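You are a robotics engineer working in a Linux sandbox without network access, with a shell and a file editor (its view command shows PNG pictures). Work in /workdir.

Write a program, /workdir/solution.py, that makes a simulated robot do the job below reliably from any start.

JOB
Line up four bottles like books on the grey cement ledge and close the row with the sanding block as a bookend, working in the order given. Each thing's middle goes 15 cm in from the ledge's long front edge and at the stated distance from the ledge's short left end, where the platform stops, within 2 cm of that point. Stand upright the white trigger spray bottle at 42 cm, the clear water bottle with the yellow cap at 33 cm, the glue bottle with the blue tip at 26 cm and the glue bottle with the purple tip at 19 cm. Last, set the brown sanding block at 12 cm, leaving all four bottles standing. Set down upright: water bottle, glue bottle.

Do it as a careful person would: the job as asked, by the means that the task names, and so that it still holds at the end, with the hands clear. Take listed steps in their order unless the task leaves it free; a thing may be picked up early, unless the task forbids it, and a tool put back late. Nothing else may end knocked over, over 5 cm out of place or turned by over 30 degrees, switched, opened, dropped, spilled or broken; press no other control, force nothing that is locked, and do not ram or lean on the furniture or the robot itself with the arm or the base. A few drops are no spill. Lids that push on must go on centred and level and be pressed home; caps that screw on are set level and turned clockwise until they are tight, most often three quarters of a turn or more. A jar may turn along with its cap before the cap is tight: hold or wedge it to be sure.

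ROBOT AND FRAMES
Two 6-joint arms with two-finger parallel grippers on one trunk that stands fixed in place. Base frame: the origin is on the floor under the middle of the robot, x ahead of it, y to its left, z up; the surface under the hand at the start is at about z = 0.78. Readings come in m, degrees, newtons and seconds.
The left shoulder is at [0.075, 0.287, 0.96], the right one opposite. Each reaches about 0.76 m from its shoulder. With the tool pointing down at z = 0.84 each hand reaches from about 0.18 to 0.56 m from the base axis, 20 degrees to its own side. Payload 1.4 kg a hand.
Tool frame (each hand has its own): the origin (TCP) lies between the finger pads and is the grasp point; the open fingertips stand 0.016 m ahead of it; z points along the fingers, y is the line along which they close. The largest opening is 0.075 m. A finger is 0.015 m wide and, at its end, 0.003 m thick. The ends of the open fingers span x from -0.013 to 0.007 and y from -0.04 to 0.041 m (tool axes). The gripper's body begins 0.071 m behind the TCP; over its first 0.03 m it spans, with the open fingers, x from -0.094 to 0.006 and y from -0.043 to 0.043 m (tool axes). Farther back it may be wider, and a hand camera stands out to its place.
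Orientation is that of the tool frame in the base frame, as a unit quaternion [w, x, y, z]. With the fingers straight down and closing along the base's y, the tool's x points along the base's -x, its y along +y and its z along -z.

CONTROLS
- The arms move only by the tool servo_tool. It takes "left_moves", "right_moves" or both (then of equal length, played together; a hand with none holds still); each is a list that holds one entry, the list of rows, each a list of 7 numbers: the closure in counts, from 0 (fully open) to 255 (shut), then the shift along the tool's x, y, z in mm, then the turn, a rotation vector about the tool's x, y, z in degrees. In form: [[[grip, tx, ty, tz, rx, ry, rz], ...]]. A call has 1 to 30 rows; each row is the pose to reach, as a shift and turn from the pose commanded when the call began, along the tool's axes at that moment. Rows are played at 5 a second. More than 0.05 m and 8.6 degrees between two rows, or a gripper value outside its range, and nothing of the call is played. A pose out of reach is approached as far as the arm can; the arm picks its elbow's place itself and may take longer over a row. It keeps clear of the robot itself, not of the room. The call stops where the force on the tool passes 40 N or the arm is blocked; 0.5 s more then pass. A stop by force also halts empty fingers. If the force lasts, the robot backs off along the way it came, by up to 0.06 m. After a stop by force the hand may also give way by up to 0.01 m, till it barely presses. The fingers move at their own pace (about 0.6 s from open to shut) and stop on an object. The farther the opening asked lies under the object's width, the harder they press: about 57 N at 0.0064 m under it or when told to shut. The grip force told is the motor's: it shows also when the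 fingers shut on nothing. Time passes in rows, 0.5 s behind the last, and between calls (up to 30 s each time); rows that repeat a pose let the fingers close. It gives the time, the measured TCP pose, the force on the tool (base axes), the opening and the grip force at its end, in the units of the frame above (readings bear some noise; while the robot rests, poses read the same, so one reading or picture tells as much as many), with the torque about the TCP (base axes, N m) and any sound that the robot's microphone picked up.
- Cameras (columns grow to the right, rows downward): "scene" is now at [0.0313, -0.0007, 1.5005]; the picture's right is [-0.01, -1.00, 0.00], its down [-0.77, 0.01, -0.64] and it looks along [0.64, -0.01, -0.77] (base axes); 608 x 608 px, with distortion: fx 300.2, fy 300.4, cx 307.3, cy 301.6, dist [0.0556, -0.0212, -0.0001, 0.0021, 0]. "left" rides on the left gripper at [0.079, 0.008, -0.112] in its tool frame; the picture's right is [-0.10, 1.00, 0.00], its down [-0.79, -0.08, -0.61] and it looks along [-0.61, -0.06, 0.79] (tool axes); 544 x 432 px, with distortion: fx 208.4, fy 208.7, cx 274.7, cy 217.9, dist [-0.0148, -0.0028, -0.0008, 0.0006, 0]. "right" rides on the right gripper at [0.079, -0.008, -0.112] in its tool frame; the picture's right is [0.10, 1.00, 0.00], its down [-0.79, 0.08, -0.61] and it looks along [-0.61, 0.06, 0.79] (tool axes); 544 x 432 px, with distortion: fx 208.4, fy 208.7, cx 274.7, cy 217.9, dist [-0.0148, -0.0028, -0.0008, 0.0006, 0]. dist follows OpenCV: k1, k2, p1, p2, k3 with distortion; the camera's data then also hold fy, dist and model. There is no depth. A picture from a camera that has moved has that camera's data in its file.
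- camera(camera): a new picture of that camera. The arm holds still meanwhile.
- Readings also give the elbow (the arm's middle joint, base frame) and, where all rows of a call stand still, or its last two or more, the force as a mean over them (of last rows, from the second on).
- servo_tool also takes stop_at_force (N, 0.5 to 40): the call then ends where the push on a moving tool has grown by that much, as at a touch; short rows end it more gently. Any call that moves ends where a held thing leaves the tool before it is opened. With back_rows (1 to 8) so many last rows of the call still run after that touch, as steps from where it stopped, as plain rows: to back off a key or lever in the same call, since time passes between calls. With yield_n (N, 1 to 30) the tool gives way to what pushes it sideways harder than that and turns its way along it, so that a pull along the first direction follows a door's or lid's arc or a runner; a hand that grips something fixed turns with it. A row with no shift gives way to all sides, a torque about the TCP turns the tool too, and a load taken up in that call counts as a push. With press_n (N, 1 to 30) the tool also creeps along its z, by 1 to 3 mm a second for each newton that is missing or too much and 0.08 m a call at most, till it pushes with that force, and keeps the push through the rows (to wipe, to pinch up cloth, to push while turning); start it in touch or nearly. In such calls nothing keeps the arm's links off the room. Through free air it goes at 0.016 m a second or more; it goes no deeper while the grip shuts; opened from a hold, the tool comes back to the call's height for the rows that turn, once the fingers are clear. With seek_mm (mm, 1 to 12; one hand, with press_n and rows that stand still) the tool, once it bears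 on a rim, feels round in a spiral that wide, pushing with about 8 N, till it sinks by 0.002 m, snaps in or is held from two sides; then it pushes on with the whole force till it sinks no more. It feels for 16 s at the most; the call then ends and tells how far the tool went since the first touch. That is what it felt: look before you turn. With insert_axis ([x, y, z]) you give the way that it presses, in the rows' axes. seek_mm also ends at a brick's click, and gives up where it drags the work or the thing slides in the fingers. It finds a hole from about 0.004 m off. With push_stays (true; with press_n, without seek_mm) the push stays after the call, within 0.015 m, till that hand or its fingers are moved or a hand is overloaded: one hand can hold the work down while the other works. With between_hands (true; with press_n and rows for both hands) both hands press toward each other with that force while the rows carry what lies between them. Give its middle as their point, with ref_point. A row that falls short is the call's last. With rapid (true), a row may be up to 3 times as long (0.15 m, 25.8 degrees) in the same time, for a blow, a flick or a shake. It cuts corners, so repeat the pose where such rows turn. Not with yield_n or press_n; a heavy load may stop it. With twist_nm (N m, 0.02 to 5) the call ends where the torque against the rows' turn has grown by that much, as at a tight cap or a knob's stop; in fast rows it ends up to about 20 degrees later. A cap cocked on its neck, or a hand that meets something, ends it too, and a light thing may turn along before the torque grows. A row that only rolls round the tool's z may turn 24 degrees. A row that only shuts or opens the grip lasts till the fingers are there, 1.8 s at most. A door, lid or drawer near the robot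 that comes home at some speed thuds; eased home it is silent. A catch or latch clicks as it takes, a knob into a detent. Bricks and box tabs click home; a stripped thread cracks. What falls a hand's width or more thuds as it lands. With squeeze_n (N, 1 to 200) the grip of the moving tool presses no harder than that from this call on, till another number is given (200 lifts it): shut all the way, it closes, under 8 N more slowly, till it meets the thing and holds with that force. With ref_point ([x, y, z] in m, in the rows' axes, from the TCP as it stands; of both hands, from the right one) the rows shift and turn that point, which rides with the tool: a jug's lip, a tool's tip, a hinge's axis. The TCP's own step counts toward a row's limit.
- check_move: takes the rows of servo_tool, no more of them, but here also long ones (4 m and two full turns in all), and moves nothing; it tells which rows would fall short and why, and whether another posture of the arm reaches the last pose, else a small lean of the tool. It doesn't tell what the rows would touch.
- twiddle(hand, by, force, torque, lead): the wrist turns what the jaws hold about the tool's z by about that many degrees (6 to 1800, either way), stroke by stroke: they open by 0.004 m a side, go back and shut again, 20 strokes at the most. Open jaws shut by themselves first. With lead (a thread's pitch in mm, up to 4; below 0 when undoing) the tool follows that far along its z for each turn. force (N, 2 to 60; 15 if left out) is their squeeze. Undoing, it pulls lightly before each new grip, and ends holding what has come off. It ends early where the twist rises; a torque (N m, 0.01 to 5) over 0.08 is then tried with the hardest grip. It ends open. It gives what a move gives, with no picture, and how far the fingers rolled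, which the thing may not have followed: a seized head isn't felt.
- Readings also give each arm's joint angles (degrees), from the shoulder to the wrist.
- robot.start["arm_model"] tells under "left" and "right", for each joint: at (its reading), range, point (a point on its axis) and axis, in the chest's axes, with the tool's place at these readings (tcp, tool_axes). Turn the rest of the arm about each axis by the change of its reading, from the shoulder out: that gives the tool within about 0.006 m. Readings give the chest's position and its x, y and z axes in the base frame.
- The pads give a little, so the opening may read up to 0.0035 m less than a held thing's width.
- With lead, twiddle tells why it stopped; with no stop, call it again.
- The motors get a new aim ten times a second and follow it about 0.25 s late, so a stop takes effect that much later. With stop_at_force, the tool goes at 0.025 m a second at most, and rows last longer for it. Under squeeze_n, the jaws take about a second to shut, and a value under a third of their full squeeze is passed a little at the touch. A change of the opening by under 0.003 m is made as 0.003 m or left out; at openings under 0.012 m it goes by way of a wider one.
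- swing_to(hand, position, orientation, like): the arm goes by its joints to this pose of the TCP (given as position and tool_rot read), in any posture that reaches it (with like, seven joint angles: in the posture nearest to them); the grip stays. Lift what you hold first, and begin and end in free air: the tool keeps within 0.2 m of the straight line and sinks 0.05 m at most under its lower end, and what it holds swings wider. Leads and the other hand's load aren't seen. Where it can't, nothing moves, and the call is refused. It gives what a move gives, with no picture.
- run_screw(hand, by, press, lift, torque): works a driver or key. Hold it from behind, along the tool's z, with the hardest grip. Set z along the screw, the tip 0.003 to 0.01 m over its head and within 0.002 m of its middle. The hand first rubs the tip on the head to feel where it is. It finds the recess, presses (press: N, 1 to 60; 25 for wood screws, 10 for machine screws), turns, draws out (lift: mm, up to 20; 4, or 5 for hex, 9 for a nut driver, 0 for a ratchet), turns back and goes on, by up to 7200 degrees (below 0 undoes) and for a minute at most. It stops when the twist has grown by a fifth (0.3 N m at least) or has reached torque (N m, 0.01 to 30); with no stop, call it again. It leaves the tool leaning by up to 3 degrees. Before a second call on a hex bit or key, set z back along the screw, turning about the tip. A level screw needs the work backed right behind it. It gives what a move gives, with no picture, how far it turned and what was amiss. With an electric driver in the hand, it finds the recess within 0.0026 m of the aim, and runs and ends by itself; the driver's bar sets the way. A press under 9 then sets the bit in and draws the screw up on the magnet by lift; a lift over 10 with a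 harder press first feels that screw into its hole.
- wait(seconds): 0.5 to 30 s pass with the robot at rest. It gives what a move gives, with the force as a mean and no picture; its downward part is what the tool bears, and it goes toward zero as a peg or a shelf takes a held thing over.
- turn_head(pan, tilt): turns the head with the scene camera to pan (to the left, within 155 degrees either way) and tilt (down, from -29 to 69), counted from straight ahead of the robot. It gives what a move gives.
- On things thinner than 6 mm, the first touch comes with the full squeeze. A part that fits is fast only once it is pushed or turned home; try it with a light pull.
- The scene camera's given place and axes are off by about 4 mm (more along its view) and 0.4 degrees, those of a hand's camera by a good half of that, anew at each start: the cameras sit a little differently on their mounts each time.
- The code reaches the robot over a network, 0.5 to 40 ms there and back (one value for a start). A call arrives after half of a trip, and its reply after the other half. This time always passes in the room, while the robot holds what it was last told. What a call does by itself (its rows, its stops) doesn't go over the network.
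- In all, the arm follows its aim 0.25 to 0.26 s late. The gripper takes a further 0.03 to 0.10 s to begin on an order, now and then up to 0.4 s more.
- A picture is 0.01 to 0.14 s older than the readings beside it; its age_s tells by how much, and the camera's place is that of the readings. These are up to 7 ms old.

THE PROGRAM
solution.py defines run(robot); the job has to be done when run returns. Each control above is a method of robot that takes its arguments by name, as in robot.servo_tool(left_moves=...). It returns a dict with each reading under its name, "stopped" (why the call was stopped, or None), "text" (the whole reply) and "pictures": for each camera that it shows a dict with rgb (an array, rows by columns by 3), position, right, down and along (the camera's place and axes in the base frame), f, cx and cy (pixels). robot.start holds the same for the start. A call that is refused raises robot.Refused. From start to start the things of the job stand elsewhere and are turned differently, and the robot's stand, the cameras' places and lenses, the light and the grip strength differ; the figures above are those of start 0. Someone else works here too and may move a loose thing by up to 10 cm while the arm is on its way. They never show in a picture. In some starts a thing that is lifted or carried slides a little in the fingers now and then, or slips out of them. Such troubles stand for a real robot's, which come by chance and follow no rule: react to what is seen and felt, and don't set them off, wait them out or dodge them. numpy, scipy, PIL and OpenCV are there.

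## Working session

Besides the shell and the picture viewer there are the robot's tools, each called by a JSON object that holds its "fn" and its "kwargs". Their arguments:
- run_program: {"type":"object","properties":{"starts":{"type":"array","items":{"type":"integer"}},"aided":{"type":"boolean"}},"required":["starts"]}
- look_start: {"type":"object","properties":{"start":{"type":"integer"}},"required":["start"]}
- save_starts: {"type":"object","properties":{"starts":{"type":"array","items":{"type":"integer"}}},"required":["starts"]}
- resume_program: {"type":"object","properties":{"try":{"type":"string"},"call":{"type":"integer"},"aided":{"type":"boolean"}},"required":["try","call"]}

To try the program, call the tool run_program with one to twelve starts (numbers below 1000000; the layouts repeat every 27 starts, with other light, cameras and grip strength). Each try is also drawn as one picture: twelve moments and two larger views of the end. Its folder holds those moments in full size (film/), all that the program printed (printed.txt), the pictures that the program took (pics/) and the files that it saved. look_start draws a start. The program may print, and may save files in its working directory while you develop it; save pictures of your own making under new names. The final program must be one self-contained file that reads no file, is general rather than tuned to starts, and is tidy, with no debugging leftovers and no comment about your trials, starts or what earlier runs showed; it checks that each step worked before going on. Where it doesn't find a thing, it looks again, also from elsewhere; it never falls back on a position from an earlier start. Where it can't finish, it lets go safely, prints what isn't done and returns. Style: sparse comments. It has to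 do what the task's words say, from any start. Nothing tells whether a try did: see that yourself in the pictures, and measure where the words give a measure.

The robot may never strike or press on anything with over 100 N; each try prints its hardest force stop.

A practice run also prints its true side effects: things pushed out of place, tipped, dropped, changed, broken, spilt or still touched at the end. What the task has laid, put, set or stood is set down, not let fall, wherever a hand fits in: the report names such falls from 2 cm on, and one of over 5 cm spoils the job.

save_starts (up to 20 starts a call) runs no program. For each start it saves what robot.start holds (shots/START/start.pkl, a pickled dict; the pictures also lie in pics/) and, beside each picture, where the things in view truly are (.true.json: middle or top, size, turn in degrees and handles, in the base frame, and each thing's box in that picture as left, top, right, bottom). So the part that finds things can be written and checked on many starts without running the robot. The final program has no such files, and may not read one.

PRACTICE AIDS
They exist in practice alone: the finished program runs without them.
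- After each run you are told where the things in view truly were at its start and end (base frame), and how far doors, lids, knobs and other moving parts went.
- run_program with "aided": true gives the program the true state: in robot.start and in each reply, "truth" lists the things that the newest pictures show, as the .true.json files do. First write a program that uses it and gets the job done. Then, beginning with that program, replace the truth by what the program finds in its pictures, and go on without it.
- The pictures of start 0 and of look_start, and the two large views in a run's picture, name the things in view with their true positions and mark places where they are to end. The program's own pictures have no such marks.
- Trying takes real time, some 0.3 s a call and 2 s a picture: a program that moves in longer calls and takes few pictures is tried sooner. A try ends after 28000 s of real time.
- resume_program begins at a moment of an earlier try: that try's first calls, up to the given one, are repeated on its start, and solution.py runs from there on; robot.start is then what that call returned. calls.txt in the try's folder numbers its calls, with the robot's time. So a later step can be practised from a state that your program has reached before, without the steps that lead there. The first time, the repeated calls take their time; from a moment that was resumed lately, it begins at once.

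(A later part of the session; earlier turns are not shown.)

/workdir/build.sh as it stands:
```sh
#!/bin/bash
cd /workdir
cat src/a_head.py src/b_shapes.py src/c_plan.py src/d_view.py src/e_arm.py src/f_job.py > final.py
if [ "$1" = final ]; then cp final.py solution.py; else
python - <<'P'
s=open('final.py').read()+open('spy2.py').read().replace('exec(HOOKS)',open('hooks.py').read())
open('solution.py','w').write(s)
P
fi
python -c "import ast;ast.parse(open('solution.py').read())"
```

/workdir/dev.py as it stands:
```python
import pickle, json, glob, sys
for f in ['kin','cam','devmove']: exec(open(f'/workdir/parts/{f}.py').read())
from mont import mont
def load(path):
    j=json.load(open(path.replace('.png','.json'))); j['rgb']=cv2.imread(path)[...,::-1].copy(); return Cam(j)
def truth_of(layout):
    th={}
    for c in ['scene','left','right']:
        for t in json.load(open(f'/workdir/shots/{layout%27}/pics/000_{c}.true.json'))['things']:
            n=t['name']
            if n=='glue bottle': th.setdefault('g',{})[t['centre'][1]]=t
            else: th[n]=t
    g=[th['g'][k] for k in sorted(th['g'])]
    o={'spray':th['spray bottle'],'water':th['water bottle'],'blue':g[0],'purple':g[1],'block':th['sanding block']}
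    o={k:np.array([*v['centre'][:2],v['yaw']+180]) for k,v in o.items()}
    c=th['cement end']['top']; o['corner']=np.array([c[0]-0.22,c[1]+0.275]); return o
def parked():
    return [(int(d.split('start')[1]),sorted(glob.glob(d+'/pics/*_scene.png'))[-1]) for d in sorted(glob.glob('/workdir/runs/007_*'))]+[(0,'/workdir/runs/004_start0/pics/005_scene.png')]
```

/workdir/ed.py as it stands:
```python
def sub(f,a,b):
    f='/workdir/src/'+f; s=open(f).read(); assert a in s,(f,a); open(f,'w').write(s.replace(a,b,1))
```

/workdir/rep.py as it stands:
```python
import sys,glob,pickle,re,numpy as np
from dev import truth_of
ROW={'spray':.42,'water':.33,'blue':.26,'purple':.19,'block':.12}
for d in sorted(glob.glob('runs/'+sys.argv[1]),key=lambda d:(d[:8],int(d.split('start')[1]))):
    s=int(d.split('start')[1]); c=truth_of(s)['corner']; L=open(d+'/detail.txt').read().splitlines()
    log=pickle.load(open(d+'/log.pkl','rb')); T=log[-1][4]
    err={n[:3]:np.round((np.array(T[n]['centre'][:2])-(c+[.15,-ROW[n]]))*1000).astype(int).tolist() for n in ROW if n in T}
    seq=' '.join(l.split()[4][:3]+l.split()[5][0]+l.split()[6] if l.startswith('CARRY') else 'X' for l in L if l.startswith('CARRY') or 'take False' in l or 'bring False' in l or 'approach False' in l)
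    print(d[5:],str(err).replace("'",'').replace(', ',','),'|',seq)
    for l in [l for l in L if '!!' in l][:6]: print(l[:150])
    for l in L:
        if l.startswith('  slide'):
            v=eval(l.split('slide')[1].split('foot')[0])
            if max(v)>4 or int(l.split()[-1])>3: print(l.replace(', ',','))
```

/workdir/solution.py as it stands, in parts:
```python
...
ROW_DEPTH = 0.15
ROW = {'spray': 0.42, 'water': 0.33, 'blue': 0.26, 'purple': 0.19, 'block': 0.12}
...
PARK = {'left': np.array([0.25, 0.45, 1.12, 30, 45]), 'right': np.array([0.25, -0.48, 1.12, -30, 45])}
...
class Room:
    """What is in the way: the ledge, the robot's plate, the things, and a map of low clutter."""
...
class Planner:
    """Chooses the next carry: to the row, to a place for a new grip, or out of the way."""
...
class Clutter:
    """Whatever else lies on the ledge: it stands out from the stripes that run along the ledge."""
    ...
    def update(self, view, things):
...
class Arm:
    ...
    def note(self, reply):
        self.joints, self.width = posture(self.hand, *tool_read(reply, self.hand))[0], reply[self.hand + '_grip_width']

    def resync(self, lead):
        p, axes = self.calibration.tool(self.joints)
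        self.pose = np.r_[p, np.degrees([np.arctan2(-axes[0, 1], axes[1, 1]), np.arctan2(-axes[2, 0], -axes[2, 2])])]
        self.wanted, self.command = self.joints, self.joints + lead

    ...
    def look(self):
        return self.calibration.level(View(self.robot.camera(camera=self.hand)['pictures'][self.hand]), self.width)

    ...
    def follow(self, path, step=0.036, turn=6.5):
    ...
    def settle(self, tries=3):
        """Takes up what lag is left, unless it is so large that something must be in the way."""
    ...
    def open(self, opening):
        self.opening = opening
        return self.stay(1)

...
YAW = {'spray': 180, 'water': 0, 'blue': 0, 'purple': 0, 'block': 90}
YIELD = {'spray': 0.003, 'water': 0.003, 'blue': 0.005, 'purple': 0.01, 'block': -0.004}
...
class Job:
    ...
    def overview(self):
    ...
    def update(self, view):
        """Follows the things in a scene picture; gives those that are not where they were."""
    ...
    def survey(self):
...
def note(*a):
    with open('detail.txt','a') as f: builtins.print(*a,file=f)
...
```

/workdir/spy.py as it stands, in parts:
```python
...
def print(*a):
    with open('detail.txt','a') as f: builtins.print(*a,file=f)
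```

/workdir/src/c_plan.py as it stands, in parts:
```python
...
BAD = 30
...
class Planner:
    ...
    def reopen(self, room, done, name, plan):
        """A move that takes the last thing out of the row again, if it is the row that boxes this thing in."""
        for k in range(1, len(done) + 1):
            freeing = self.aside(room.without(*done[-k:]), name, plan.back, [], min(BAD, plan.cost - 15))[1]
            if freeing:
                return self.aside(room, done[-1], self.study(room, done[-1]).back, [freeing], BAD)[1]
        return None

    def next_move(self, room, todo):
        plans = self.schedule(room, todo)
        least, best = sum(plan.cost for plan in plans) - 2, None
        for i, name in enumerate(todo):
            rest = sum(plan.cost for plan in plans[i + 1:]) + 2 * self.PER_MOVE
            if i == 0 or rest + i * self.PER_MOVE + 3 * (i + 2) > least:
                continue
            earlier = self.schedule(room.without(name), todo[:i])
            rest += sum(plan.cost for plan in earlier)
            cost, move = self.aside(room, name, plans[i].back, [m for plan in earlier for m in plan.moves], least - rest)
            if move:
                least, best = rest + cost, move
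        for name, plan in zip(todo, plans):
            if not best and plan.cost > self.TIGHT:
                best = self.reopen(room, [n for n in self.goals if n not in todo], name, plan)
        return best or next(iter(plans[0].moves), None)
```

{"fn": "run_program", "kwargs": {"starts": [16,44,19,20,21,26], "aided": true}}

```text
start 16: the program ran to its end; ended at 333 s after 215 calls; force stops 0; side effects: none; picture: runs/019_start16/film.png
truly, at the start (base frame, m): spray bottle middle [0.406, -0.136, 0.915], turned -90.0 degrees; cement end top [0.56, 0.08, 0.78], turned -90.0 degrees; water bottle middle [0.627, -0.096, 0.886], turned -90.0 degrees; glue bottle middle [0.63, -0.01, 0.867], turned -90.0 degrees; glue bottle middle [0.63, 0.1, 0.867], turned -90.0 degrees; sanding block middle [0.39, 0.2, 0.795], turned -90.0 degrees; spray bottle trigger middle [0.406, -0.099, 1.005], turned to -0.0 degrees (shut 0.0, open 20.0); paint brush middle [0.48, -0.35, 0.788], turned 0.0 degrees; lid middle [0.627, -0.096, 0.99], turned -90.0 degrees; rubber stamp middle [0.66, -0.41, 0.819], turned -75.0 degrees
truly, at the end (base frame, m): spray bottle middle [0.487, -0.063, 0.915], turned 0.0 degrees; cement end top [0.56, 0.08, 0.78], turned -90.0 degrees; water bottle middle [0.494, 0.021, 0.886], turned -148.0 degrees; glue bottle middle [0.49, 0.097, 0.868], turned -174.0 degrees; glue bottle middle [0.49, 0.162, 0.867], turned 176.0 degrees; sanding block middle [0.491, 0.243, 0.795], turned -90.0 degrees; paint brush middle [0.48, -0.35, 0.788], turned 0.0 degrees
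truly, parts that move: spray bottle trigger turns from 0 (shut) to 20 (open) degrees: -0 at the start, -0 to -0 on the way, -0 at the end
The row is complete.
calls 215 time 333 cpu 38

start 44: the program ran to its end; ended at 398 s after 273 calls; force stops 0; side effects: none; picture: runs/019_start44/film.png
truly, at the start (base frame, m): spray bottle middle [0.486, -0.259, 0.915], turned -90.0 degrees; cement end top [0.56, 0.08, 0.78], turned -90.0 degrees; water bottle middle [0.609, -0.128, 0.886], turned 2.0 degrees; glue bottle middle [0.63, -0.01, 0.867], turned -90.0 degrees; glue bottle middle [0.63, 0.1, 0.867], turned -90.0 degrees; sanding block middle [0.412, 0.134, 0.795], turned -90.0 degrees; spray bottle trigger middle [0.486, -0.223, 1.005], turned to -0.0 degrees (shut 0.0, open 20.0); paint brush middle [0.48, -0.35, 0.788], turned 0.0 degrees; lid middle [0.609, -0.128, 0.99], turned 2.0 degrees; rubber stamp middle [0.66, -0.41, 0.819], turned -75.0 degrees
truly, at the end (base frame, m): spray bottle middle [0.488, -0.063, 0.915], turned 0.0 degrees; cement end top [0.56, 0.08, 0.78], turned -90.0 degrees; water bottle middle [0.492, 0.027, 0.886], turned -58.0 degrees; glue bottle middle [0.49, 0.098, 0.868], turned -174.0 degrees; glue bottle middle [0.491, 0.163, 0.868], turned 175.0 degrees; sanding block middle [0.489, 0.241, 0.795], turned -90.0 degrees; paint brush middle [0.48, -0.35, 0.788], turned 0.0 degrees
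truly, parts that move: spray bottle trigger turns from 0 (shut) to 20 (open) degrees: -0 at the start, -0 to -0 on the way, -0 at the end
The row is complete.
calls 273 time 398 cpu 49

start 19: the program ran to its end; ended at 404 s after 268 calls; force stops 0; side effects: none; picture: runs/019_start19/film.png
truly, at the start (base frame, m): spray bottle middle [0.502, -0.191, 0.915], turned -90.0 degrees; cement end top [0.56, 0.08, 0.78], turned -90.0 degrees; water bottle middle [0.603, -0.133, 0.886], turned -91.0 degrees; glue bottle middle [0.63, -0.01, 0.867], turned -90.0 degrees; glue bottle middle [0.63, 0.1, 0.867], turned -90.0 degrees; sanding block middle [0.399, 0.062, 0.795], turned -90.0 degrees; paint brush middle [0.48, -0.35, 0.788], turned 0.0 degrees; spray bottle trigger middle [0.502, -0.155, 1.005], turned to -0.0 degrees (shut 0.0, open 20.0); lid middle [0.603, -0.133, 0.99], turned -91.0 degrees
truly, at the end (base frame, m): spray bottle middle [0.486, -0.066, 0.915], turned 0.0 degrees; cement end top [0.56, 0.08, 0.78], turned -90.0 degrees; water bottle middle [0.491, 0.028, 0.886], turned -150.0 degrees; glue bottle middle [0.492, 0.093, 0.867], turned -174.0 degrees; glue bottle middle [0.488, 0.161, 0.868], turned -10.0 degrees; sanding block middle [0.49, 0.242, 0.795], turned -92.0 degrees; paint brush middle [0.48, -0.35, 0.788], turned 0.0 degrees
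truly, parts that move: spray bottle trigger turns from 0 (shut) to 20 (open) degrees: -0 at the start, -0 to -0 on the way, -0 at the end
The row is complete.
calls 268 time 404 cpu 56

start 20: the program ran to its end; ended at 423 s after 281 calls; force stops 0; side effects: none; picture: runs/019_start20/film.png
truly, at the start (base frame, m): spray bottle middle [0.566, -0.218, 0.915], turned -90.0 degrees; cement end top [0.61, 0.08, 0.78], turned -90.0 degrees; water bottle middle [0.67, -0.12, 0.886], turned -90.0 degrees; glue bottle middle [0.68, -0.01, 0.867], turned -90.0 degrees; glue bottle middle [0.68, 0.1, 0.867], turned -90.0 degrees; sanding block middle [0.436, 0.131, 0.795], turned -90.0 degrees; paint brush middle [0.53, -0.35, 0.788], turned 0.0 degrees; spray bottle trigger middle [0.566, -0.181, 1.005], turned to -0.0 degrees (shut 0.0, open 20.0)
truly, at the end (base frame, m): spray bottle middle [0.541, -0.067, 0.915], turned 0.0 degrees; cement end top [0.61, 0.08, 0.78], turned -90.0 degrees; water bottle middle [0.549, 0.021, 0.886], turned -149.0 degrees; glue bottle middle [0.544, 0.096, 0.868], turned -174.0 degrees; glue bottle middle [0.542, 0.161, 0.868], turned 175.0 degrees; sanding block middle [0.543, 0.238, 0.795], turned -91.0 degrees; paint brush middle [0.53, -0.35, 0.788], turned 0.0 degrees
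truly, parts that move: spray bottle trigger turns from 0 (shut) to 20 (open) degrees: -0 at the start, -0 to -0 on the way, -0 at the end
The row is complete.
calls 281 time 423 cpu 59

start 21: the program ran to its end; ended at 357 s after 240 calls; force stops 0; side effects: none; picture: runs/019_start21/film.png
truly, at the start (base frame, m): spray bottle middle [0.447, -0.148, 0.915], turned -90.0 degrees; cement end top [0.56, 0.08, 0.78], turned -90.0 degrees; water bottle middle [0.619, -0.104, 0.886], turned -88.0 degrees; glue bottle middle [0.63, -0.01, 0.867], turned -90.0 degrees; glue bottle middle [0.63, 0.1, 0.867], turned -90.0 degrees; sanding block middle [0.404, 0.199, 0.795], turned -90.0 degrees; spray bottle trigger middle [0.447, -0.111, 1.005], turned to -0.0 degrees (shut 0.0, open 20.0); paint brush middle [0.48, -0.35, 0.788], turned 0.0 degrees; lid middle [0.619, -0.104, 0.99], turned -88.0 degrees; rubber stamp middle [0.66, -0.41, 0.819], turned -75.0 degrees
truly, at the end (base frame, m): spray bottle middle [0.494, -0.058, 0.915], turned 0.0 degrees; cement end top [0.56, 0.08, 0.78], turned -90.0 degrees; water bottle middle [0.49, 0.028, 0.886], turned -164.0 degrees; glue bottle middle [0.492, 0.094, 0.867], turned -174.0 degrees; glue bottle middle [0.49, 0.164, 0.868], turned 175.0 degrees; sanding block middle [0.494, 0.242, 0.795], turned -91.0 degrees; paint brush middle [0.48, -0.35, 0.788], turned 0.0 degrees
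truly, parts that move: spray bottle trigger turns from 0 (shut) to 20 (open) degrees: -0 at the start, -0 to -0 on the way, -0 at the end
The row is complete.
calls 240 time 357 cpu 42

start 26: the program ran to its end; ended at 342 s after 225 calls; force stops 0; side effects: none; picture: runs/019_start26/film.png
truly, at the start (base frame, m): spray bottle middle [0.451, -0.158, 0.915], turned -90.0 degrees; cement end top [0.56, 0.13, 0.78], turned -90.0 degrees; water bottle middle [0.6, -0.09, 0.886], turned -94.0 degrees; glue bottle middle [0.63, 0.04, 0.867], turned -90.0 degrees; glue bottle middle [0.63, 0.15, 0.867], turned -90.0 degrees; sanding block middle [0.384, 0.214, 0.795], turned -90.0 degrees; paint brush middle [0.48, -0.3, 0.788], turned 0.0 degrees; spray bottle trigger middle [0.451, -0.122, 1.005], turned to -0.0 degrees (shut 0.0, open 20.0); rubber stamp middle [0.66, -0.36, 0.819], turned -75.0 degrees; ink pad middle [0.69, -0.21, 0.788], turned -90.0 degrees; lid middle [0.6, -0.09, 0.99], turned -94.0 degrees; tile shard middle [0.841, -0.297, 0.775], turned -90.0 degrees
truly, at the end (base frame, m): spray bottle middle [0.492, -0.015, 0.915], turned 0.0 degrees; cement end top [0.56, 0.13, 0.78], turned -90.0 degrees; water bottle middle [0.496, 0.073, 0.886], turned -125.0 degrees; glue bottle middle [0.491, 0.145, 0.868], turned -180.0 degrees; glue bottle middle [0.488, 0.207, 0.868], turned 175.0 degrees; sanding block middle [0.494, 0.292, 0.795], turned -87.0 degrees; paint brush middle [0.48, -0.3, 0.788], turned 0.0 degrees
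truly, parts that move: spray bottle trigger turns from 0 (shut) to 20 (open) degrees: -0 at the start, -0 to -0 on the way, -0 at the end
The row is complete.
calls 225 time 342 cpu 49
```

```bash
cd /workdir && python rep.py '019_*'; grep -h '!!' runs/019_*/detail.txt | cut -c1-140; grep -h "moved" runs/01[678]*/detail.txt | grep block | cut -c1-120; for s in 7 9; do grep -B3 -m1 'block moved' runs/01[67]_start$s/detail.txt | cut -c1-160; done
```

```text
019_start16 {spr: [-3,2],wat: [4,-4],blu: [0,2],pur: [0,-3],blo: [1,8]} | purl50 sprl62 watr65 blul78 blul65 purl50 blol40 X blol40
   !! block moved [3, 55, 0] tilt 0 in /carry/approach/send call 182 t 286.0
019_start19 {spr: [-4,-1],wat: [1,3],blu: [2,-2],pur: [-2,-4],blo: [0,7]} | blol40 blul65 sprr89 sprr62 watr65 blul50 purl65 purl50 blol40
019_start20 {spr: [1,-2],wat: [9,-4],blu: [4,1],pur: [2,-4],blo: [3,3]} | blol40 X blol40 blul78 sprr89 sprr62 watr78 blul65 purl65 purl65 blol28
   !! block moved [46, 42, 0] tilt 0 in /carry/approach/send call 17 t 34.8
019_start21 {spr: [4,7],wat: [0,3],blu: [2,-1],pur: [0,-1],blo: [4,7]} | blul65 sprl62 watr65 blul50 blul50 purl65 purl50 blol40
019_start26 {spr: [2,0],wat: [6,-2],blu: [1,0],pur: [-2,-8],blo: [4,7]} | blul65 sprr82 sprl62 watr65 blul50 purl50 purl50 blol28
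  slide [0,-1,-1,0,-1,3,3,3,0] foot [9,12,13,14,17,15,13,-1,-1] tilt 5
019_start44 {spr: [-2,2],wat: [2,2],blu: [0,3],pur: [1,-2],blo: [-1,6]} | blol40 blul65 sprr82 sprr62 watr65 blul50 purl65 purl50 blol40
   !! block moved [3, 55, 0] tilt 0 in /carry/approach/send call 182 t 286.0
   !! block moved [46, 42, 0] tilt 0 in /carry/approach/send call 17 t 34.8
   !! block moved [-65, -4, 0] tilt 0 in /carry/travel call 206 t 362.1
   !! block moved [4, 0, 0] tilt 0 in /carry/take/send call 226 t 365.5
   !! block moved [57, -11, 0] tilt 0 in /carry/approach/send call 17 t 42.2
   !! block moved [19, -56, 0] tilt 0 in /carry/approach/send call 268 t 513.6
   !! block moved [13, -37, 0] tilt 0 in /carry/approach call 269 t 513.6
  left at true [489, 161] foot 0 yaw -4 tilt 0
survey t356 {'spray': [5, -3, 0], 'water': [2, -3, 0], 'blue': [4, -2, 0], 'purple': [3, -2, 4], 'block': [2, -1, 0]} err {'spray': 7, 'water': 3, 'blue': 2, 'p
CARRY call 204 t356 block left 40 turn 0 [462, 289] -73 -> [493, 241] -90 cost 1.7
   !! block moved [-65, -4, 0] tilt 0 in /carry/travel call 206 t 362.1
corner [337, 367] [-3, 12]
survey t15 {'spray': [0, -1, 1], 'water': [1, 1, 2], 'blue': [1, 3, 0], 'purple': [1, 4, 5], 'block': [-4, 3, -2]} err {}
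CARRY call 12 t15 block left 40 turn 0 [389, 8] -92 -> [457, 296] -75 cost 2.9
   !! block moved [57, -11, 0] tilt 0 in /carry/approach/send call 17 t 42.2
```

```bash
cd /workdir && grep -B7 -A2 'tilt 5' runs/019_start26/detail.txt | cut -c1-170; tail -4 runs/018_start26/calls.txt; ./build.sh && cat > resume_tail.py <<'P'


_init=Job.__init__
def _ji(self,robot):
    now=robot.wait(seconds=0.5)
    robot.start=pickle.load(open('/workdir/shots/%d/start.pkl'%START,'rb'))
    _init(self,robot)
    for a in self.arms.values(): a.note(now); a.resync(0)
    self.placings.update({n:1 for n in PLACED})
Job.__init__=_ji
def _begin(self):
    for hand,arm in self.arms.items():
        arm.open(0.075); arm.follow(PARK[hand]); arm.settle(); arm.look()
    corner=self.overview().corner()
    self.room = Room(corner, {}, Clutter(corner))
    self.planner = Planner({n: np.r_[corner + [ROW_DEPTH, -ROW[n] - YIELD[n]], YAW[n]] for n in ROW})
    self.survey()
    for n in PLACED: self.room.things[n][2]=YAW[n]
Job.begin=_begin
P
(cat resume_tail.py; echo "START=26; PLACED=list(ROW)[:4]") >> solution.py
```

```text
survey t70 {'spray': [2, -7, 0], 'water': [2, -4, 4], 'blue': [1, -5, 0], 'purple': [1, -4, 5], 'block': [-2, -6, -2]} err {}
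CARRY call 42 t70 spray right 82 turn -90 [453, -165] 0 -> [493, -33] 60 cost 1.2
  aim [1, 1, -2] n 7 miss [-1, 0, 0] errs [-0.4, -0.5, 0.2, -0.4, 1.5, 4.9] [-1, 0]
  aim [1, -1, -2] n 11 miss [-3, 0, -3] errs [-0.0, -0.6, 0.6, -0.8, 1.2, 4.6] [-2, 0]
  take True width 0.0312 miss [0, 1, -2] true [451, -160] foot 0 yaw 90 tilt 0
  bear True 8.0 miss [0, -1, 1] true [452, -163] foot 17 yaw 90 tilt 1
  bring True width 0.03 miss [1, 0, 4] true [491, -38] foot -1 yaw 150 tilt 4 believed [2, 5, 0]
  slide [0, -1, -1, 0, -1, 3, 3, 3, 0] foot [9, 12, 13, 14, 17, 15, 13, -1, -1] tilt 5
  left at true [487, -48] foot 0 yaw 152 tilt 0
survey t111 {'spray': [4, -5, 0], 'water': [1, -4, 4], 'blue': [1, -5, 0], 'purple': [1, -5, 5], 'block': [0, -6, -2]} err {}
270 514.5 s camera
271 515.8 s servo_tool
272 521.6 s servo_tool
273 521.9 s camera
```

{"fn": "resume_program", "kwargs": {"try": "018_start26", "call": 273, "aided": true}}

```text
start 26: the program ran to its end; ended at 840 s after 234 calls; force stops 0; side effects: none; picture: runs/020_start26/film.png
truly, at the start (base frame, m): spray bottle middle [0.451, -0.158, 0.915], turned -90.0 degrees; cement end top [0.56, 0.13, 0.78], turned -90.0 degrees; water bottle middle [0.6, -0.09, 0.886], turned -94.0 degrees; glue bottle middle [0.63, 0.04, 0.867], turned -90.0 degrees; glue bottle middle [0.63, 0.15, 0.867], turned -90.0 degrees; sanding block middle [0.384, 0.214, 0.795], turned -90.0 degrees; paint brush middle [0.48, -0.3, 0.788], turned 0.0 degrees; spray bottle trigger middle [0.451, -0.122, 1.005], turned to -0.0 degrees (shut 0.0, open 20.0); rubber stamp middle [0.66, -0.36, 0.819], turned -75.0 degrees; ink pad middle [0.69, -0.21, 0.788], turned -90.0 degrees; lid middle [0.6, -0.09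, 0.99], turned -94.0 degrees; tile shard middle [0.841, -0.297, 0.775], turned -90.0 degrees
truly, at the end (base frame, m): spray bottle middle [0.488, -0.014, 0.915], turned -1.0 degrees; cement end top [0.56, 0.13, 0.78], turned -90.0 degrees; water bottle middle [0.49, 0.079, 0.886], turned -93.0 degrees; glue bottle middle [0.49, 0.147, 0.868], turned -176.0 degrees; glue bottle middle [0.488, 0.209, 0.868], turned -11.0 degrees; sanding block middle [0.495, 0.293, 0.795], turned -90.0 degrees; paint brush middle [0.48, -0.3, 0.788], turned 0.0 degrees
truly, parts that move: spray bottle trigger turns from 0 (shut) to 20 (open) degrees: -0 at the start, -0 to -0 on the way, -0 at the end
The row is complete.
calls 234 time 840 cpu 34
```

```bash
cd /workdir && python rep.py '020_*'; grep -h 'CARRY\|left at' runs/020_start26/detail.txt | cut -c1-150
```

```text
020_start26 {spr: [-2,1],wat: [0,4],blu: [0,2],pur: [-2,-6],blo: [5,8]} | purl50 blul50 blol40 blul50 X blul50 purl65 X purl65 blol28
   !! purple moved [0, 61, -1] tilt 0 in  call 0 t 521.9
   !! purple moved [0, -61, 1] tilt 0 in  call 1 t 522.9
   !! purple moved [0, 61, -1] tilt 0 in  call 1 t 522.9
   !! purple moved [0, -61, 1] tilt 0 in /send call 2 t 523.8
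   !! purple moved [0, 61, -1] tilt 0 in /send call 2 t 523.8
   !! purple moved [0, -61, 1] tilt 0 in /send call 3 t 524.9
  slide [0,-1,0,0,0,22,21,19,17,2,-4] foot [12,16,19,20,19,0,0,0,0,0,0] tilt 1
  slide [0,4,5,13,9,8,6,-10,-13] foot [0,0,0,0,0,0,0,0,0] tilt 0
  slide [0,12,10,11] foot [15,3,0,0] tilt 1
  slide [0,3,7,6] foot [0,0,0,0] tilt 0
  slide [0,3,5,7,5,5,-9,-10] foot [0,0,0,0,0,0,0,0] tilt 0
  slide [0,4,7,9,6,-9,-10,-11] foot [0,0,0,0,0,17,6,0] tilt 1
  slide [0,0,-1,-1,0,22,21,21,21,19,19] foot [14,17,19,20,18,0,0,0,0,0,0] tilt 1
CARRY call 11 t528 purple left 50 turn 105 [492, 208] -75 -> [583, 236] -60 cost 1.2
  left at true [489, 149] foot 0 yaw -8 tilt 0
CARRY call 43 t574 blue left 50 turn 105 [493, 146] -75 -> [613, 126] -30 cost 2.9
  left at true [583, 239] foot 0 yaw -175 tilt 0
CARRY call 74 t617 block left 40 turn 0 [418, 119] -91 -> [433, 335] -75 cost 28.6
  left at true [440, 323] foot 0 yaw 106 tilt 0
CARRY call 97 t654 blue left 50 turn 90 [618, 130] -45 -> [493, 141] -90 cost 3.9
  left at true [583, 239] foot 0 yaw -175 tilt 0
CARRY call 120 t688 blue left 50 turn 90 [581, 134] -66 -> [493, 141] -90 cost 4.2
  left at true [583, 239] foot 0 yaw -175 tilt 0
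CARRY call 152 t731 purple left 65 turn 105 [585, 236] -60 -> [493, 206] -75 cost 1.1
  left at true [490, 147] foot 0 yaw 4 tilt 0
CARRY call 175 t761 purple left 65 turn 105 [581, 236] -60 -> [493, 206] -75 cost 1.2
  left at true [488, 209] foot 0 yaw 169 tilt 0
CARRY call 204 t800 block left 28 turn 0 [442, 319] -74 -> [493, 290] -90 cost 2.2
  left at true [495, 293] foot 0 yaw 90 tilt 0
```

View /workdir/runs/020_start26/film.png

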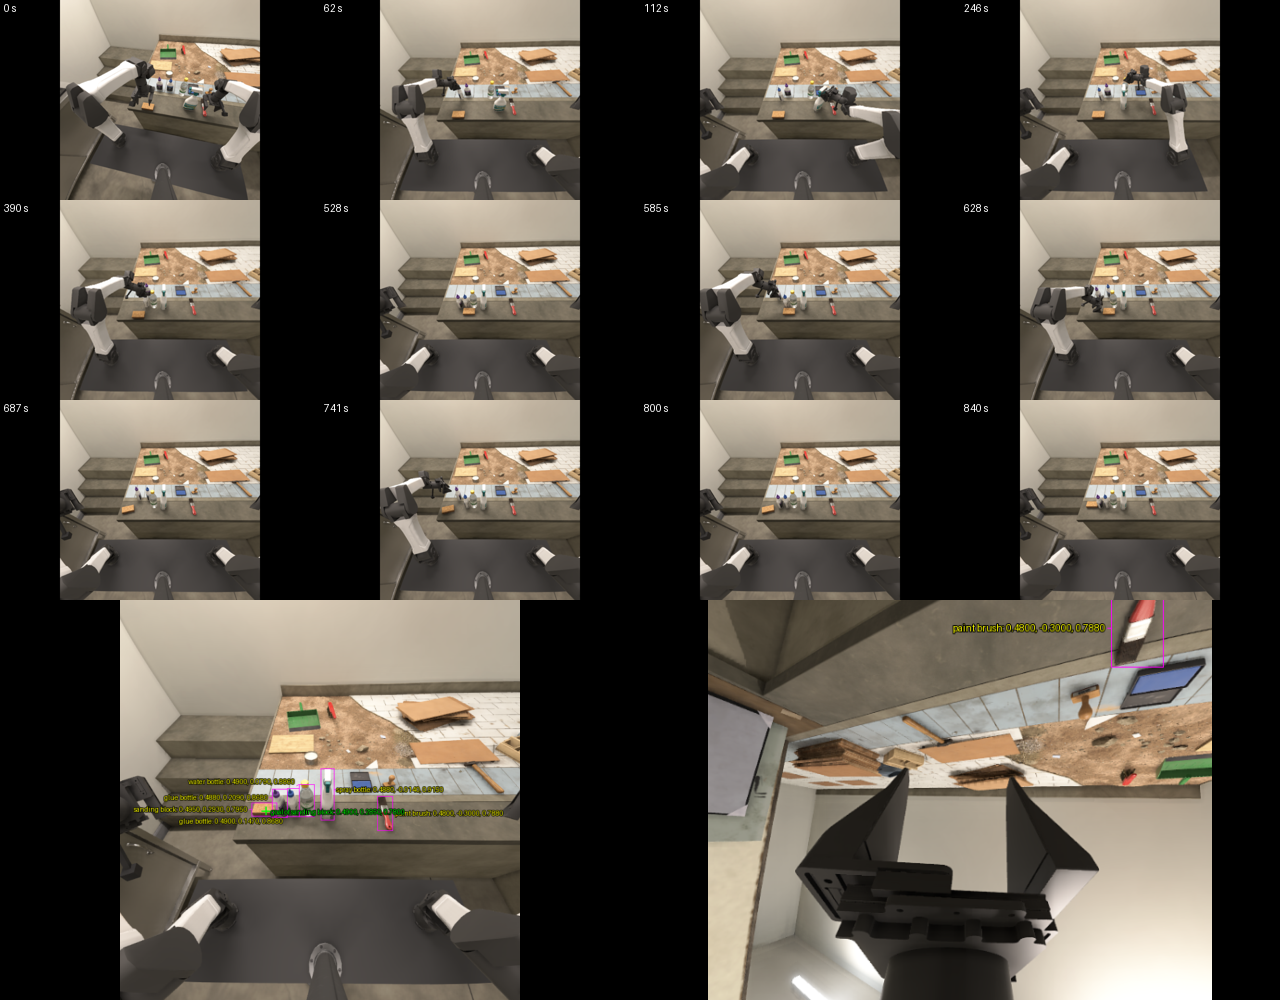

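```bash
cd /workdir && grep -v 'aim\|survey\|!! purple\|!! blue' runs/020_start26/detail.txt | cut -c1-150
```

```text
CARRY call 11 t528 purple left 50 turn 105 [492, 208] -75 -> [583, 236] -60 cost 1.2
  take True width 0.0289 miss [-1, 0, -3] true [490, 210] foot 0 yaw 170 tilt 0
  bear True 3.8 miss [1, 0, 2] true [492, 210] foot 19 yaw 170 tilt 0
  bring True width 0.0289 miss [-1, 1, -1] true [489, 149] foot 0 yaw -8 tilt 0 believed [94, 87, 23]
  slide [0, -1, 0, 0, 0, 22, 21, 19, 17, 2, -4] foot [12, 16, 19, 20, 19, 0, 0, 0, 0, 0, 0] tilt 1
  left at true [489, 149] foot 0 yaw -8 tilt 0
CARRY call 43 t574 blue left 50 turn 105 [493, 146] -75 -> [613, 126] -30 cost 2.9
  take True width 0.0289 miss [1, -1, -1] true [583, 239] foot 0 yaw -175 tilt 0
  bear True 3.3 miss [0, 0, -1] true [583, 239] foot 0 yaw -175 tilt 0
  bring True width 0.0289 miss [1, 0, 1] true [583, 239] foot 0 yaw -175 tilt 0 believed [30, -113, 40]
  slide [0, 4, 5, 13, 9, 8, 6, -10, -13] foot [0, 0, 0, 0, 0, 0, 0, 0, 0] tilt 0
  left at true [583, 239] foot 0 yaw -175 tilt 0
CARRY call 74 t617 block left 40 turn 0 [418, 119] -91 -> [433, 335] -75 cost 28.6
  take True width 0.0612 miss [0, 0, 2] true [417, 120] foot 0 yaw 89 tilt 0
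  bear True 0.5 miss [0, 0, 1] true [417, 119] foot 15 yaw 89 tilt 0
  bring True width 0.0608 miss [3, 0, 16] true [441, 323] foot 0 yaw 106 tilt 0 believed [-8, 12, -1]
  slide [0, 12, 10, 11] foot [15, 3, 0, 0] tilt 1
  left at true [440, 323] foot 0 yaw 106 tilt 0
CARRY call 97 t654 blue left 50 turn 90 [618, 130] -45 -> [493, 141] -90 cost 3.9
  take True width 0.0285 miss [2, -1, 2] true [583, 239] foot 0 yaw -175 tilt 0
  bear True 3.5 miss [1, -1, 1] true [583, 239] foot 0 yaw -175 tilt 0
   !! STOP in /carry/bring/bring/send call 116: stopped in row 7 (left hand): the held thing left the tool; the commanded pose is now the measured one
  bring False width 0.0 miss [0, 0, 0] true [583, 239] foot 0 yaw -175 tilt 0 believed [-20, -92, 19]
  slide [0, 3, 7, 6] foot [0, 0, 0, 0] tilt 0
  left at true [583, 239] foot 0 yaw -175 tilt 0
CARRY call 120 t688 blue left 50 turn 90 [581, 134] -66 -> [493, 141] -90 cost 4.2
  take True width 0.0285 miss [2, -2, 3] true [583, 239] foot 0 yaw -175 tilt 0
  bear True 2.9 miss [-2, 1, 0] true [583, 239] foot 0 yaw -175 tilt 0
  bring True width 0.0285 miss [0, -1, 4] true [583, 239] foot 0 yaw -175 tilt 0 believed [-90, -98, -5]
  slide [0, 3, 5, 7, 5, 5, -9, -10] foot [0, 0, 0, 0, 0, 0, 0, 0] tilt 0
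  left at true [583, 239] foot 0 yaw -175 tilt 0
CARRY call 152 t731 purple left 65 turn 105 [585, 236] -60 -> [493, 206] -75 cost 1.1
  take True width 0.0289 miss [1, 0, 0] true [490, 147] foot 0 yaw 4 tilt 0
   !! STOP in /carry/bring/bring/send call 171: stopped in row 7 (left hand): the held thing left the tool; the commanded pose is now the measured one
  bring False width 0.0103 miss [0, 0, 0] true [490, 147] foot 0 yaw 4 tilt 0 believed [98, 87, 11]
  left at true [490, 147] foot 0 yaw 4 tilt 0
CARRY call 175 t761 purple left 65 turn 105 [581, 236] -60 -> [493, 206] -75 cost 1.2
  take True width 0.0289 miss [1, 0, -1] true [490, 147] foot 0 yaw 4 tilt 0
  bear True 3.7 miss [-1, 0, -1] true [490, 147] foot 0 yaw 4 tilt 0
  bring True width 0.0289 miss [-1, 0, 1] true [489, 209] foot 0 yaw 169 tilt 1 believed [4, -3, 11]
  slide [0, 4, 7, 9, 6, -9, -10, -11] foot [0, 0, 0, 0, 0, 17, 6, 0] tilt 1
  left at true [488, 209] foot 0 yaw 169 tilt 0
CARRY call 204 t800 block left 28 turn 0 [442, 319] -74 -> [493, 290] -90 cost 2.2
  take True width 0.0612 miss [-1, 1, -2] true [442, 323] foot 0 yaw 106 tilt 0
  bear True 2.3 miss [-1, 0, 0] true [442, 322] foot 18 yaw 106 tilt 1
  bring True width 0.0608 miss [3, 0, 21] true [495, 293] foot 0 yaw 90 tilt 0 believed [-2, -3, 0]
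  slide [0, 0, -1, -1, 0, 22, 21, 21, 21, 19, 19] foot [14, 17, 19, 20, 18, 0, 0, 0, 0, 0, 0] tilt 1
  left at true [495, 293] foot 0 yaw 90 tilt 0
```

```bash
cd /workdir && python - <<'P'
from ed import sub
sub('c_plan.py',"min(BAD, plan.cost - 15))[1]","min(self.TIGHT, plan.cost - 15))[1]")
sub('c_plan.py','''            if not best and plan.cost > self.TIGHT:
                best = self.reopen(room, [n for n in self.goals if n not in todo], name, plan)
''','''            if plan.cost > self.TIGHT and (not best or best.name == name and best.cost > self.TIGHT):
                best = self.reopen(room, [n for n in self.goals if n not in todo], name, plan) or best
''')
P
python t29.py boxed "range(27,41)" > o1 2>&1 & python t29.py boxed "range(41,55)" > o2 2>&1; wait; cat o1 o2 | cut -c1-150; ./build.sh final; python -m pyflakes solution.py 2>&1 | head; python - <<'P'
import re,ast
s=open('/workdir/solution.py').read()
names=set()
for n in ast.walk(ast.parse(s)):
    if isinstance(n,(ast.FunctionDef,ast.ClassDef)): names.add(n.name)
    if isinstance(n,ast.Name) and n.id.isupper(): names.add(n.id)
    if isinstance(n,ast.Attribute) and isinstance(n.ctx,ast.Store): names.add(n.attr)
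print([n for n in names if len(re.findall(r'\b'+n+r'\b',s))<2], max(map(len,s.splitlines())), len(s.splitlines()))
P
```

```text
27 [  6.8 -20. ] purl65c1 blol40c2 PURl65c0 BLOl40c2 5s 157
28 [  7.4 -38.3] purl65c0 blul35c3 watl50c1 blol40c22 WATl50c0 BLUl35c3 PURl65c0 BLOl28c3 13s 168
29 [  4.2 -26.2] BLOl40c11 1s 168
30 [  4.9 -23.7] purl65c0 blol40c3 PURl65c0 BLOl40c1 5s 168
31 [  7.6 -12.2] BLOl40c2 0s 168
32 [  4.6 -28.3] purl65c1 blol40c14 PURl65c1 BLOl28c3 5s 168
33 [  5.8 -28.2] purl65c1 blul50c3 blol40c3 BLUl50c3 PURl65c1 BLOl15c4 7s 168
34 [  4.  -37.9] BLOl40c17 0s 168
35 [  5.4 -24.7] purl65c0 blol40c6 PURl65c0 BLOl40c2 5s 168
36 [  4.7 -22.7] purl65c0 blol40c2 PURl65c0 BLOl40c2 6s 168
37 [  6.8 -31.2] purl65c1 blul50c2 watl50c0 blol40c2 WATl50c0 BLUl50c2 PURl65c1 BLOl40c2 14s 168
38 [  5.9 -18. ] BLOl40c7 0s 168
39 [  6.  -27.3] purl65c0 blul35c4 blol40c2 BLUl35c4 PURl65c0 BLOl28c2 9s 168
40 [  6.9 -32.2] purl65c0 blul50c5 watl65c0 blol40c2 WATl65c0 BLUl50c4 PURl65c0 BLOl40c2 12s 168
41 [  7.8 -34.6] purl65c0 blul50c2 watl65c3 blol40c3 WATl65c3 BLUl50c2 PURl65c0 BLOl40c2 12s 167
42 [  7.1 -24. ] purl65c1 blul35c1 blol40c2 BLUl35c1 PURl65c0 BLOl40c2 10s 167
43 [  6.6 -11.4] BLOl40c2 0s 167
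44 [  4.5 -18.3] BLOl40c4 1s 167
45 [  6.3 -26.9] purl65c0 blul50c2 blol40c2 BLUl50c2 PURl65c0 BLOl40c2 8s 167
46 [  7.6 -12.5] BLOl40c2 0s 167
47 [  7.  -34.1] purl65c1 blul50c4 watl78c3 blol40c3 WATl78c3 BLUl50c4 PURl65c1 BLOl28c3 10s 167
48 [  5.6 -29.1] purl65c0 blul50c2 blol40c4 BLUl50c2 PURl65c0 BLOl40c2 8s 167
49 [  5.5 -29. ] purl65c0 blul50c6 blol40c4 BLUl50c4 PURl65c0 BLOl28c3 8s 167
50 [  7.1 -36.7] purl65c0 blul50c4 watl50c0 blol40c7 WATl50c0 BLUl50c4 PURl65c0 BLOl28c3 12s 167
51 [  7.8 -19.8] purl65c1 blol40c2 PURl65c0 BLOl40c2 5s 167
52 [  6.5 -28.4] purl65c0 blul50c7 blol40c6 BLUl50c4 PURl65c0 BLOl40c3 9s 169
53 [  4. -33.] BLOl28c14 0s 169
54 [  4.9 -26.6] purl65c0 blol40c9 PURl65c0 BLOl40c2 5s 169
python3.13: No module named pyflakes
[] 154 1167
```

```bash
cd /workdir && ./build.sh final && grep -c "SPY\|truth\|pickle" solution.py; md5sum solution.py
```

```text
0
3d6e8df9e20c6221954fb9e325137c7b  solution.py
```

{"fn": "run_program", "kwargs": {"starts": [1000,1004,1009,1013,1018,1022]}}

```text
start 1000: the program ran to its end; ended at 348 s after 231 calls; force stops 0; side effects: none; picture: runs/021_start1000/film.png
truly, at the start (base frame, m): spray bottle middle [0.466, -0.203, 0.915], turned -90.0 degrees; cement end top [0.51, 0.13, 0.78], turned -90.0 degrees; water bottle middle [0.57, -0.07, 0.886], turned -90.0 degrees; glue bottle middle [0.58, 0.04, 0.867], turned -90.0 degrees; glue bottle middle [0.58, 0.15, 0.867], turned -90.0 degrees; sanding block middle [0.337, 0.098, 0.795], turned -90.0 degrees; paint brush middle [0.43, -0.3, 0.788], turned 0.0 degrees; spray bottle trigger middle [0.466, -0.167, 1.005], turned to -0.0 degrees (shut 0.0, open 20.0); rubber stamp middle [0.61, -0.36, 0.819], turned -75.0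 degrees; ink pad middle [0.64, -0.21, 0.788], turned -90.0 degrees; lid middle [0.57, -0.07, 0.99], turned -90.0 degrees; tile shard middle [0.791, -0.297, 0.775], turned -90.0 degrees; mortar lump middle [0.797, -0.226, 0.783], turned -90.0 degrees
truly, at the end (base frame, m): spray bottle middle [0.437, -0.017, 0.915], turned 0.0 degrees; cement end top [0.51, 0.13, 0.78], turned -90.0 degrees; water bottle middle [0.437, 0.076, 0.886], turned -75.0 degrees; glue bottle middle [0.441, 0.143, 0.867], turned -180.0 degrees; glue bottle middle [0.439, 0.204, 0.867], turned -10.0 degrees; sanding block middle [0.442, 0.292, 0.795], turned -90.0 degrees; paint brush middle [0.43, -0.3, 0.788], turned 0.0 degrees; lid middle [0.437, 0.076, 0.99], turned -75.0 degrees
truly, parts that move: spray bottle trigger turns from 0 (shut) to 20 (open) degrees: -0 at the start, -0 to -0 on the way, -0 at the end
The row is complete.

start 1004: the program ran to its end; ended at 379 s after 264 calls; force stops 0; side effects: none; picture: runs/021_start1004/film.png
truly, at the start (base frame, m): spray bottle middle [0.551, -0.139, 0.915], turned -90.0 degrees; cement end top [0.61, 0.08, 0.78], turned -90.0 degrees; water bottle middle [0.686, -0.093, 0.886], turned -180.0 degrees; glue bottle middle [0.68, -0.01, 0.867], turned -90.0 degrees; glue bottle middle [0.68, 0.1, 0.867], turned -90.0 degrees; sanding block middle [0.453, 0.207, 0.795], turned -90.0 degrees; paint brush middle [0.53, -0.35, 0.788], turned 0.0 degrees; spray bottle trigger middle [0.551, -0.102, 1.005], turned to -0.0 degrees (shut 0.0, open 20.0)
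truly, at the end (base frame, m): spray bottle middle [0.539, -0.065, 0.915], turned 1.0 degrees; cement end top [0.61, 0.08, 0.78], turned -90.0 degrees; water bottle middle [0.54, 0.027, 0.886], turned 120.0 degrees; glue bottle middle [0.539, 0.095, 0.867], turned -176.0 degrees; glue bottle middle [0.54, 0.162, 0.868], turned 174.0 degrees; sanding block middle [0.544, 0.243, 0.795], turned -89.0 degrees; paint brush middle [0.53, -0.35, 0.788], turned 0.0 degrees
truly, parts that move: spray bottle trigger turns from 0 (shut) to 20 (open) degrees: -0 at the start, -0 to -0 on the way, -0 at the end
The row is complete.

start 1009: the program ran to its end; ended at 355 s after 244 calls; force stops 0; side effects: none; picture: runs/021_start1009/film.png
truly, at the start (base frame, m): spray bottle middle [0.522, -0.139, 0.915], turned -90.0 degrees; cement end top [0.56, 0.08, 0.78], turned -90.0 degrees; water bottle middle [0.62, -0.12, 0.886], turned -90.0 degrees; glue bottle middle [0.63, -0.01, 0.867], turned -90.0 degrees; glue bottle middle [0.63, 0.1, 0.867], turned -90.0 degrees; sanding block middle [0.395, 0.195, 0.795], turned -90.0 degrees; paint brush middle [0.48, -0.35, 0.788], turned 0.0 degrees; spray bottle trigger middle [0.522, -0.102, 1.005], turned to -0.0 degrees (shut 0.0, open 20.0); lid middle [0.62, -0.12, 0.99], turned -90.0 degrees; rubber stamp middle [0.66, -0.41, 0.819], turned -75.0 degrees
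truly, at the end (base frame, m): spray bottle middle [0.488, -0.062, 0.915], turned 1.0 degrees; cement end top [0.56, 0.08, 0.78], turned -90.0 degrees; water bottle middle [0.494, 0.024, 0.886], turned -149.0 degrees; glue bottle middle [0.493, 0.099, 0.868], turned -180.0 degrees; glue bottle middle [0.496, 0.16, 0.867], turned -11.0 degrees; sanding block middle [0.495, 0.244, 0.795], turned -90.0 degrees; paint brush middle [0.48, -0.35, 0.788], turned 0.0 degrees
truly, parts that move: spray bottle trigger turns from 0 (shut) to 20 (open) degrees: -0 at the start, -0 to -0 on the way, -0 at the end
The row is complete.

start 1013: the program ran to its end; ended at 386 s after 257 calls; force stops 0; side effects: none; picture: runs/021_start1013/film.png
truly, at the start (base frame, m): spray bottle middle [0.447, -0.158, 0.915], turned -90.0 degrees; cement end top [0.56, 0.08, 0.78], turned -90.0 degrees; water bottle middle [0.611, -0.097, 0.886], turned -89.0 degrees; glue bottle middle [0.63, -0.01, 0.867], turned -90.0 degrees; glue bottle middle [0.63, 0.1, 0.867], turned -90.0 degrees; sanding block middle [0.415, 0.163, 0.795], turned -90.0 degrees; paint brush middle [0.48, -0.35, 0.788], turned 0.0 degrees; spray bottle trigger middle [0.447, -0.121, 1.005], turned to -0.0 degrees (shut 0.0, open 20.0); lid middle [0.611, -0.097, 0.99], turned -89.0 degrees; rubber stamp middle [0.66, -0.41, 0.819], turned -75.0 degrees
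truly, at the end (base frame, m): spray bottle middle [0.486, -0.062, 0.915], turned 0.0 degrees; cement end top [0.56, 0.08, 0.78], turned -90.0 degrees; water bottle middle [0.489, 0.031, 0.886], turned -164.0 degrees; glue bottle middle [0.488, 0.097, 0.867], turned 180.0 degrees; glue bottle middle [0.487, 0.163, 0.867], turned 175.0 degrees; sanding block middle [0.493, 0.244, 0.795], turned -91.0 degrees; paint brush middle [0.48, -0.35, 0.788], turned 0.0 degrees
truly, parts that move: spray bottle trigger turns from 0 (shut) to 20 (open) degrees: -0 at the start, -0 to -0 on the way, -0 at the end
The row is complete.

start 1018: the program ran to its end; ended at 430 s after 296 calls; force stops 0; side effects: none; picture: runs/021_start1018/film.png
truly, at the start (base frame, m): spray bottle middle [0.502, -0.191, 0.915], turned -90.0 degrees; cement end top [0.56, 0.08, 0.78], turned -90.0 degrees; water bottle middle [0.603, -0.133, 0.886], turned -91.0 degrees; glue bottle middle [0.63, -0.01, 0.867], turned -90.0 degrees; glue bottle middle [0.63, 0.1, 0.867], turned -90.0 degrees; sanding block middle [0.399, 0.062, 0.795], turned -90.0 degrees; paint brush middle [0.48, -0.35, 0.788], turned 0.0 degrees; spray bottle trigger middle [0.502, -0.155, 1.005], turned to -0.0 degrees (shut 0.0, open 20.0); lid middle [0.603, -0.133, 0.99], turned -91.0 degrees
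truly, at the end (base frame, m): spray bottle middle [0.486, -0.065, 0.915], turned 0.0 degrees; cement end top [0.56, 0.08, 0.78], turned -90.0 degrees; water bottle middle [0.491, 0.027, 0.886], turned -151.0 degrees; glue bottle middle [0.488, 0.092, 0.867], turned -179.0 degrees; glue bottle middle [0.485, 0.16, 0.867], turned -171.0 degrees; sanding block middle [0.487, 0.238, 0.795], turned -90.0 degrees; paint brush middle [0.48, -0.35, 0.788], turned 0.0 degrees
truly, parts that move: spray bottle trigger turns from 0 (shut) to 20 (open) degrees: -0 at the start, -0 to -0 on the way, -0 at the end
The row is complete.

start 1022: the program ran to its end; ended at 466 s after 310 calls; force stops 0; side effects: none; picture: runs/021_start1022/film.png
truly, at the start (base frame, m): spray bottle middle [0.474, -0.091, 0.915], turned -90.0 degrees; cement end top [0.56, 0.13, 0.78], turned -90.0 degrees; water bottle middle [0.722, -0.045, 0.886], turned -175.0 degrees; glue bottle middle [0.63, 0.04, 0.867], turned -90.0 degrees; glue bottle middle [0.63, 0.15, 0.867], turned -90.0 degrees; sanding block middle [0.388, 0.134, 0.795], turned -90.0 degrees; paint brush middle [0.48, -0.3, 0.788], turned 0.0 degrees; rubber stamp middle [0.66, -0.36, 0.819], turned -75.0 degrees; spray bottle trigger middle [0.474, -0.055, 1.005], turned to -0.0 degrees (shut 0.0, open 20.0); ink pad middle [0.69, -0.21, 0.788], turned -90.0 degrees; lid middle [0.722, -0.045, 0.99], turned -175.0 degrees; tile shard middle [0.841, -0.297, 0.775], turned -90.0 degrees
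truly, at the end (base frame, m): spray bottle middle [0.493, -0.013, 0.915], turned -1.0 degrees; cement end top [0.56, 0.13, 0.78], turned -90.0 degrees; water bottle middle [0.492, 0.076, 0.886], turned 170.0 degrees; glue bottle middle [0.491, 0.151, 0.867], turned 178.0 degrees; glue bottle middle [0.492, 0.211, 0.867], turned 171.0 degrees; sanding block middle [0.497, 0.293, 0.795], turned -90.0 degrees; paint brush middle [0.48, -0.3, 0.788], turned 0.0 degrees
truly, parts that move: spray bottle trigger turns from 0 (shut) to 20 (open) degrees: -0 at the start, -0 to -0 on the way, -0 at the end
The row is complete.
```

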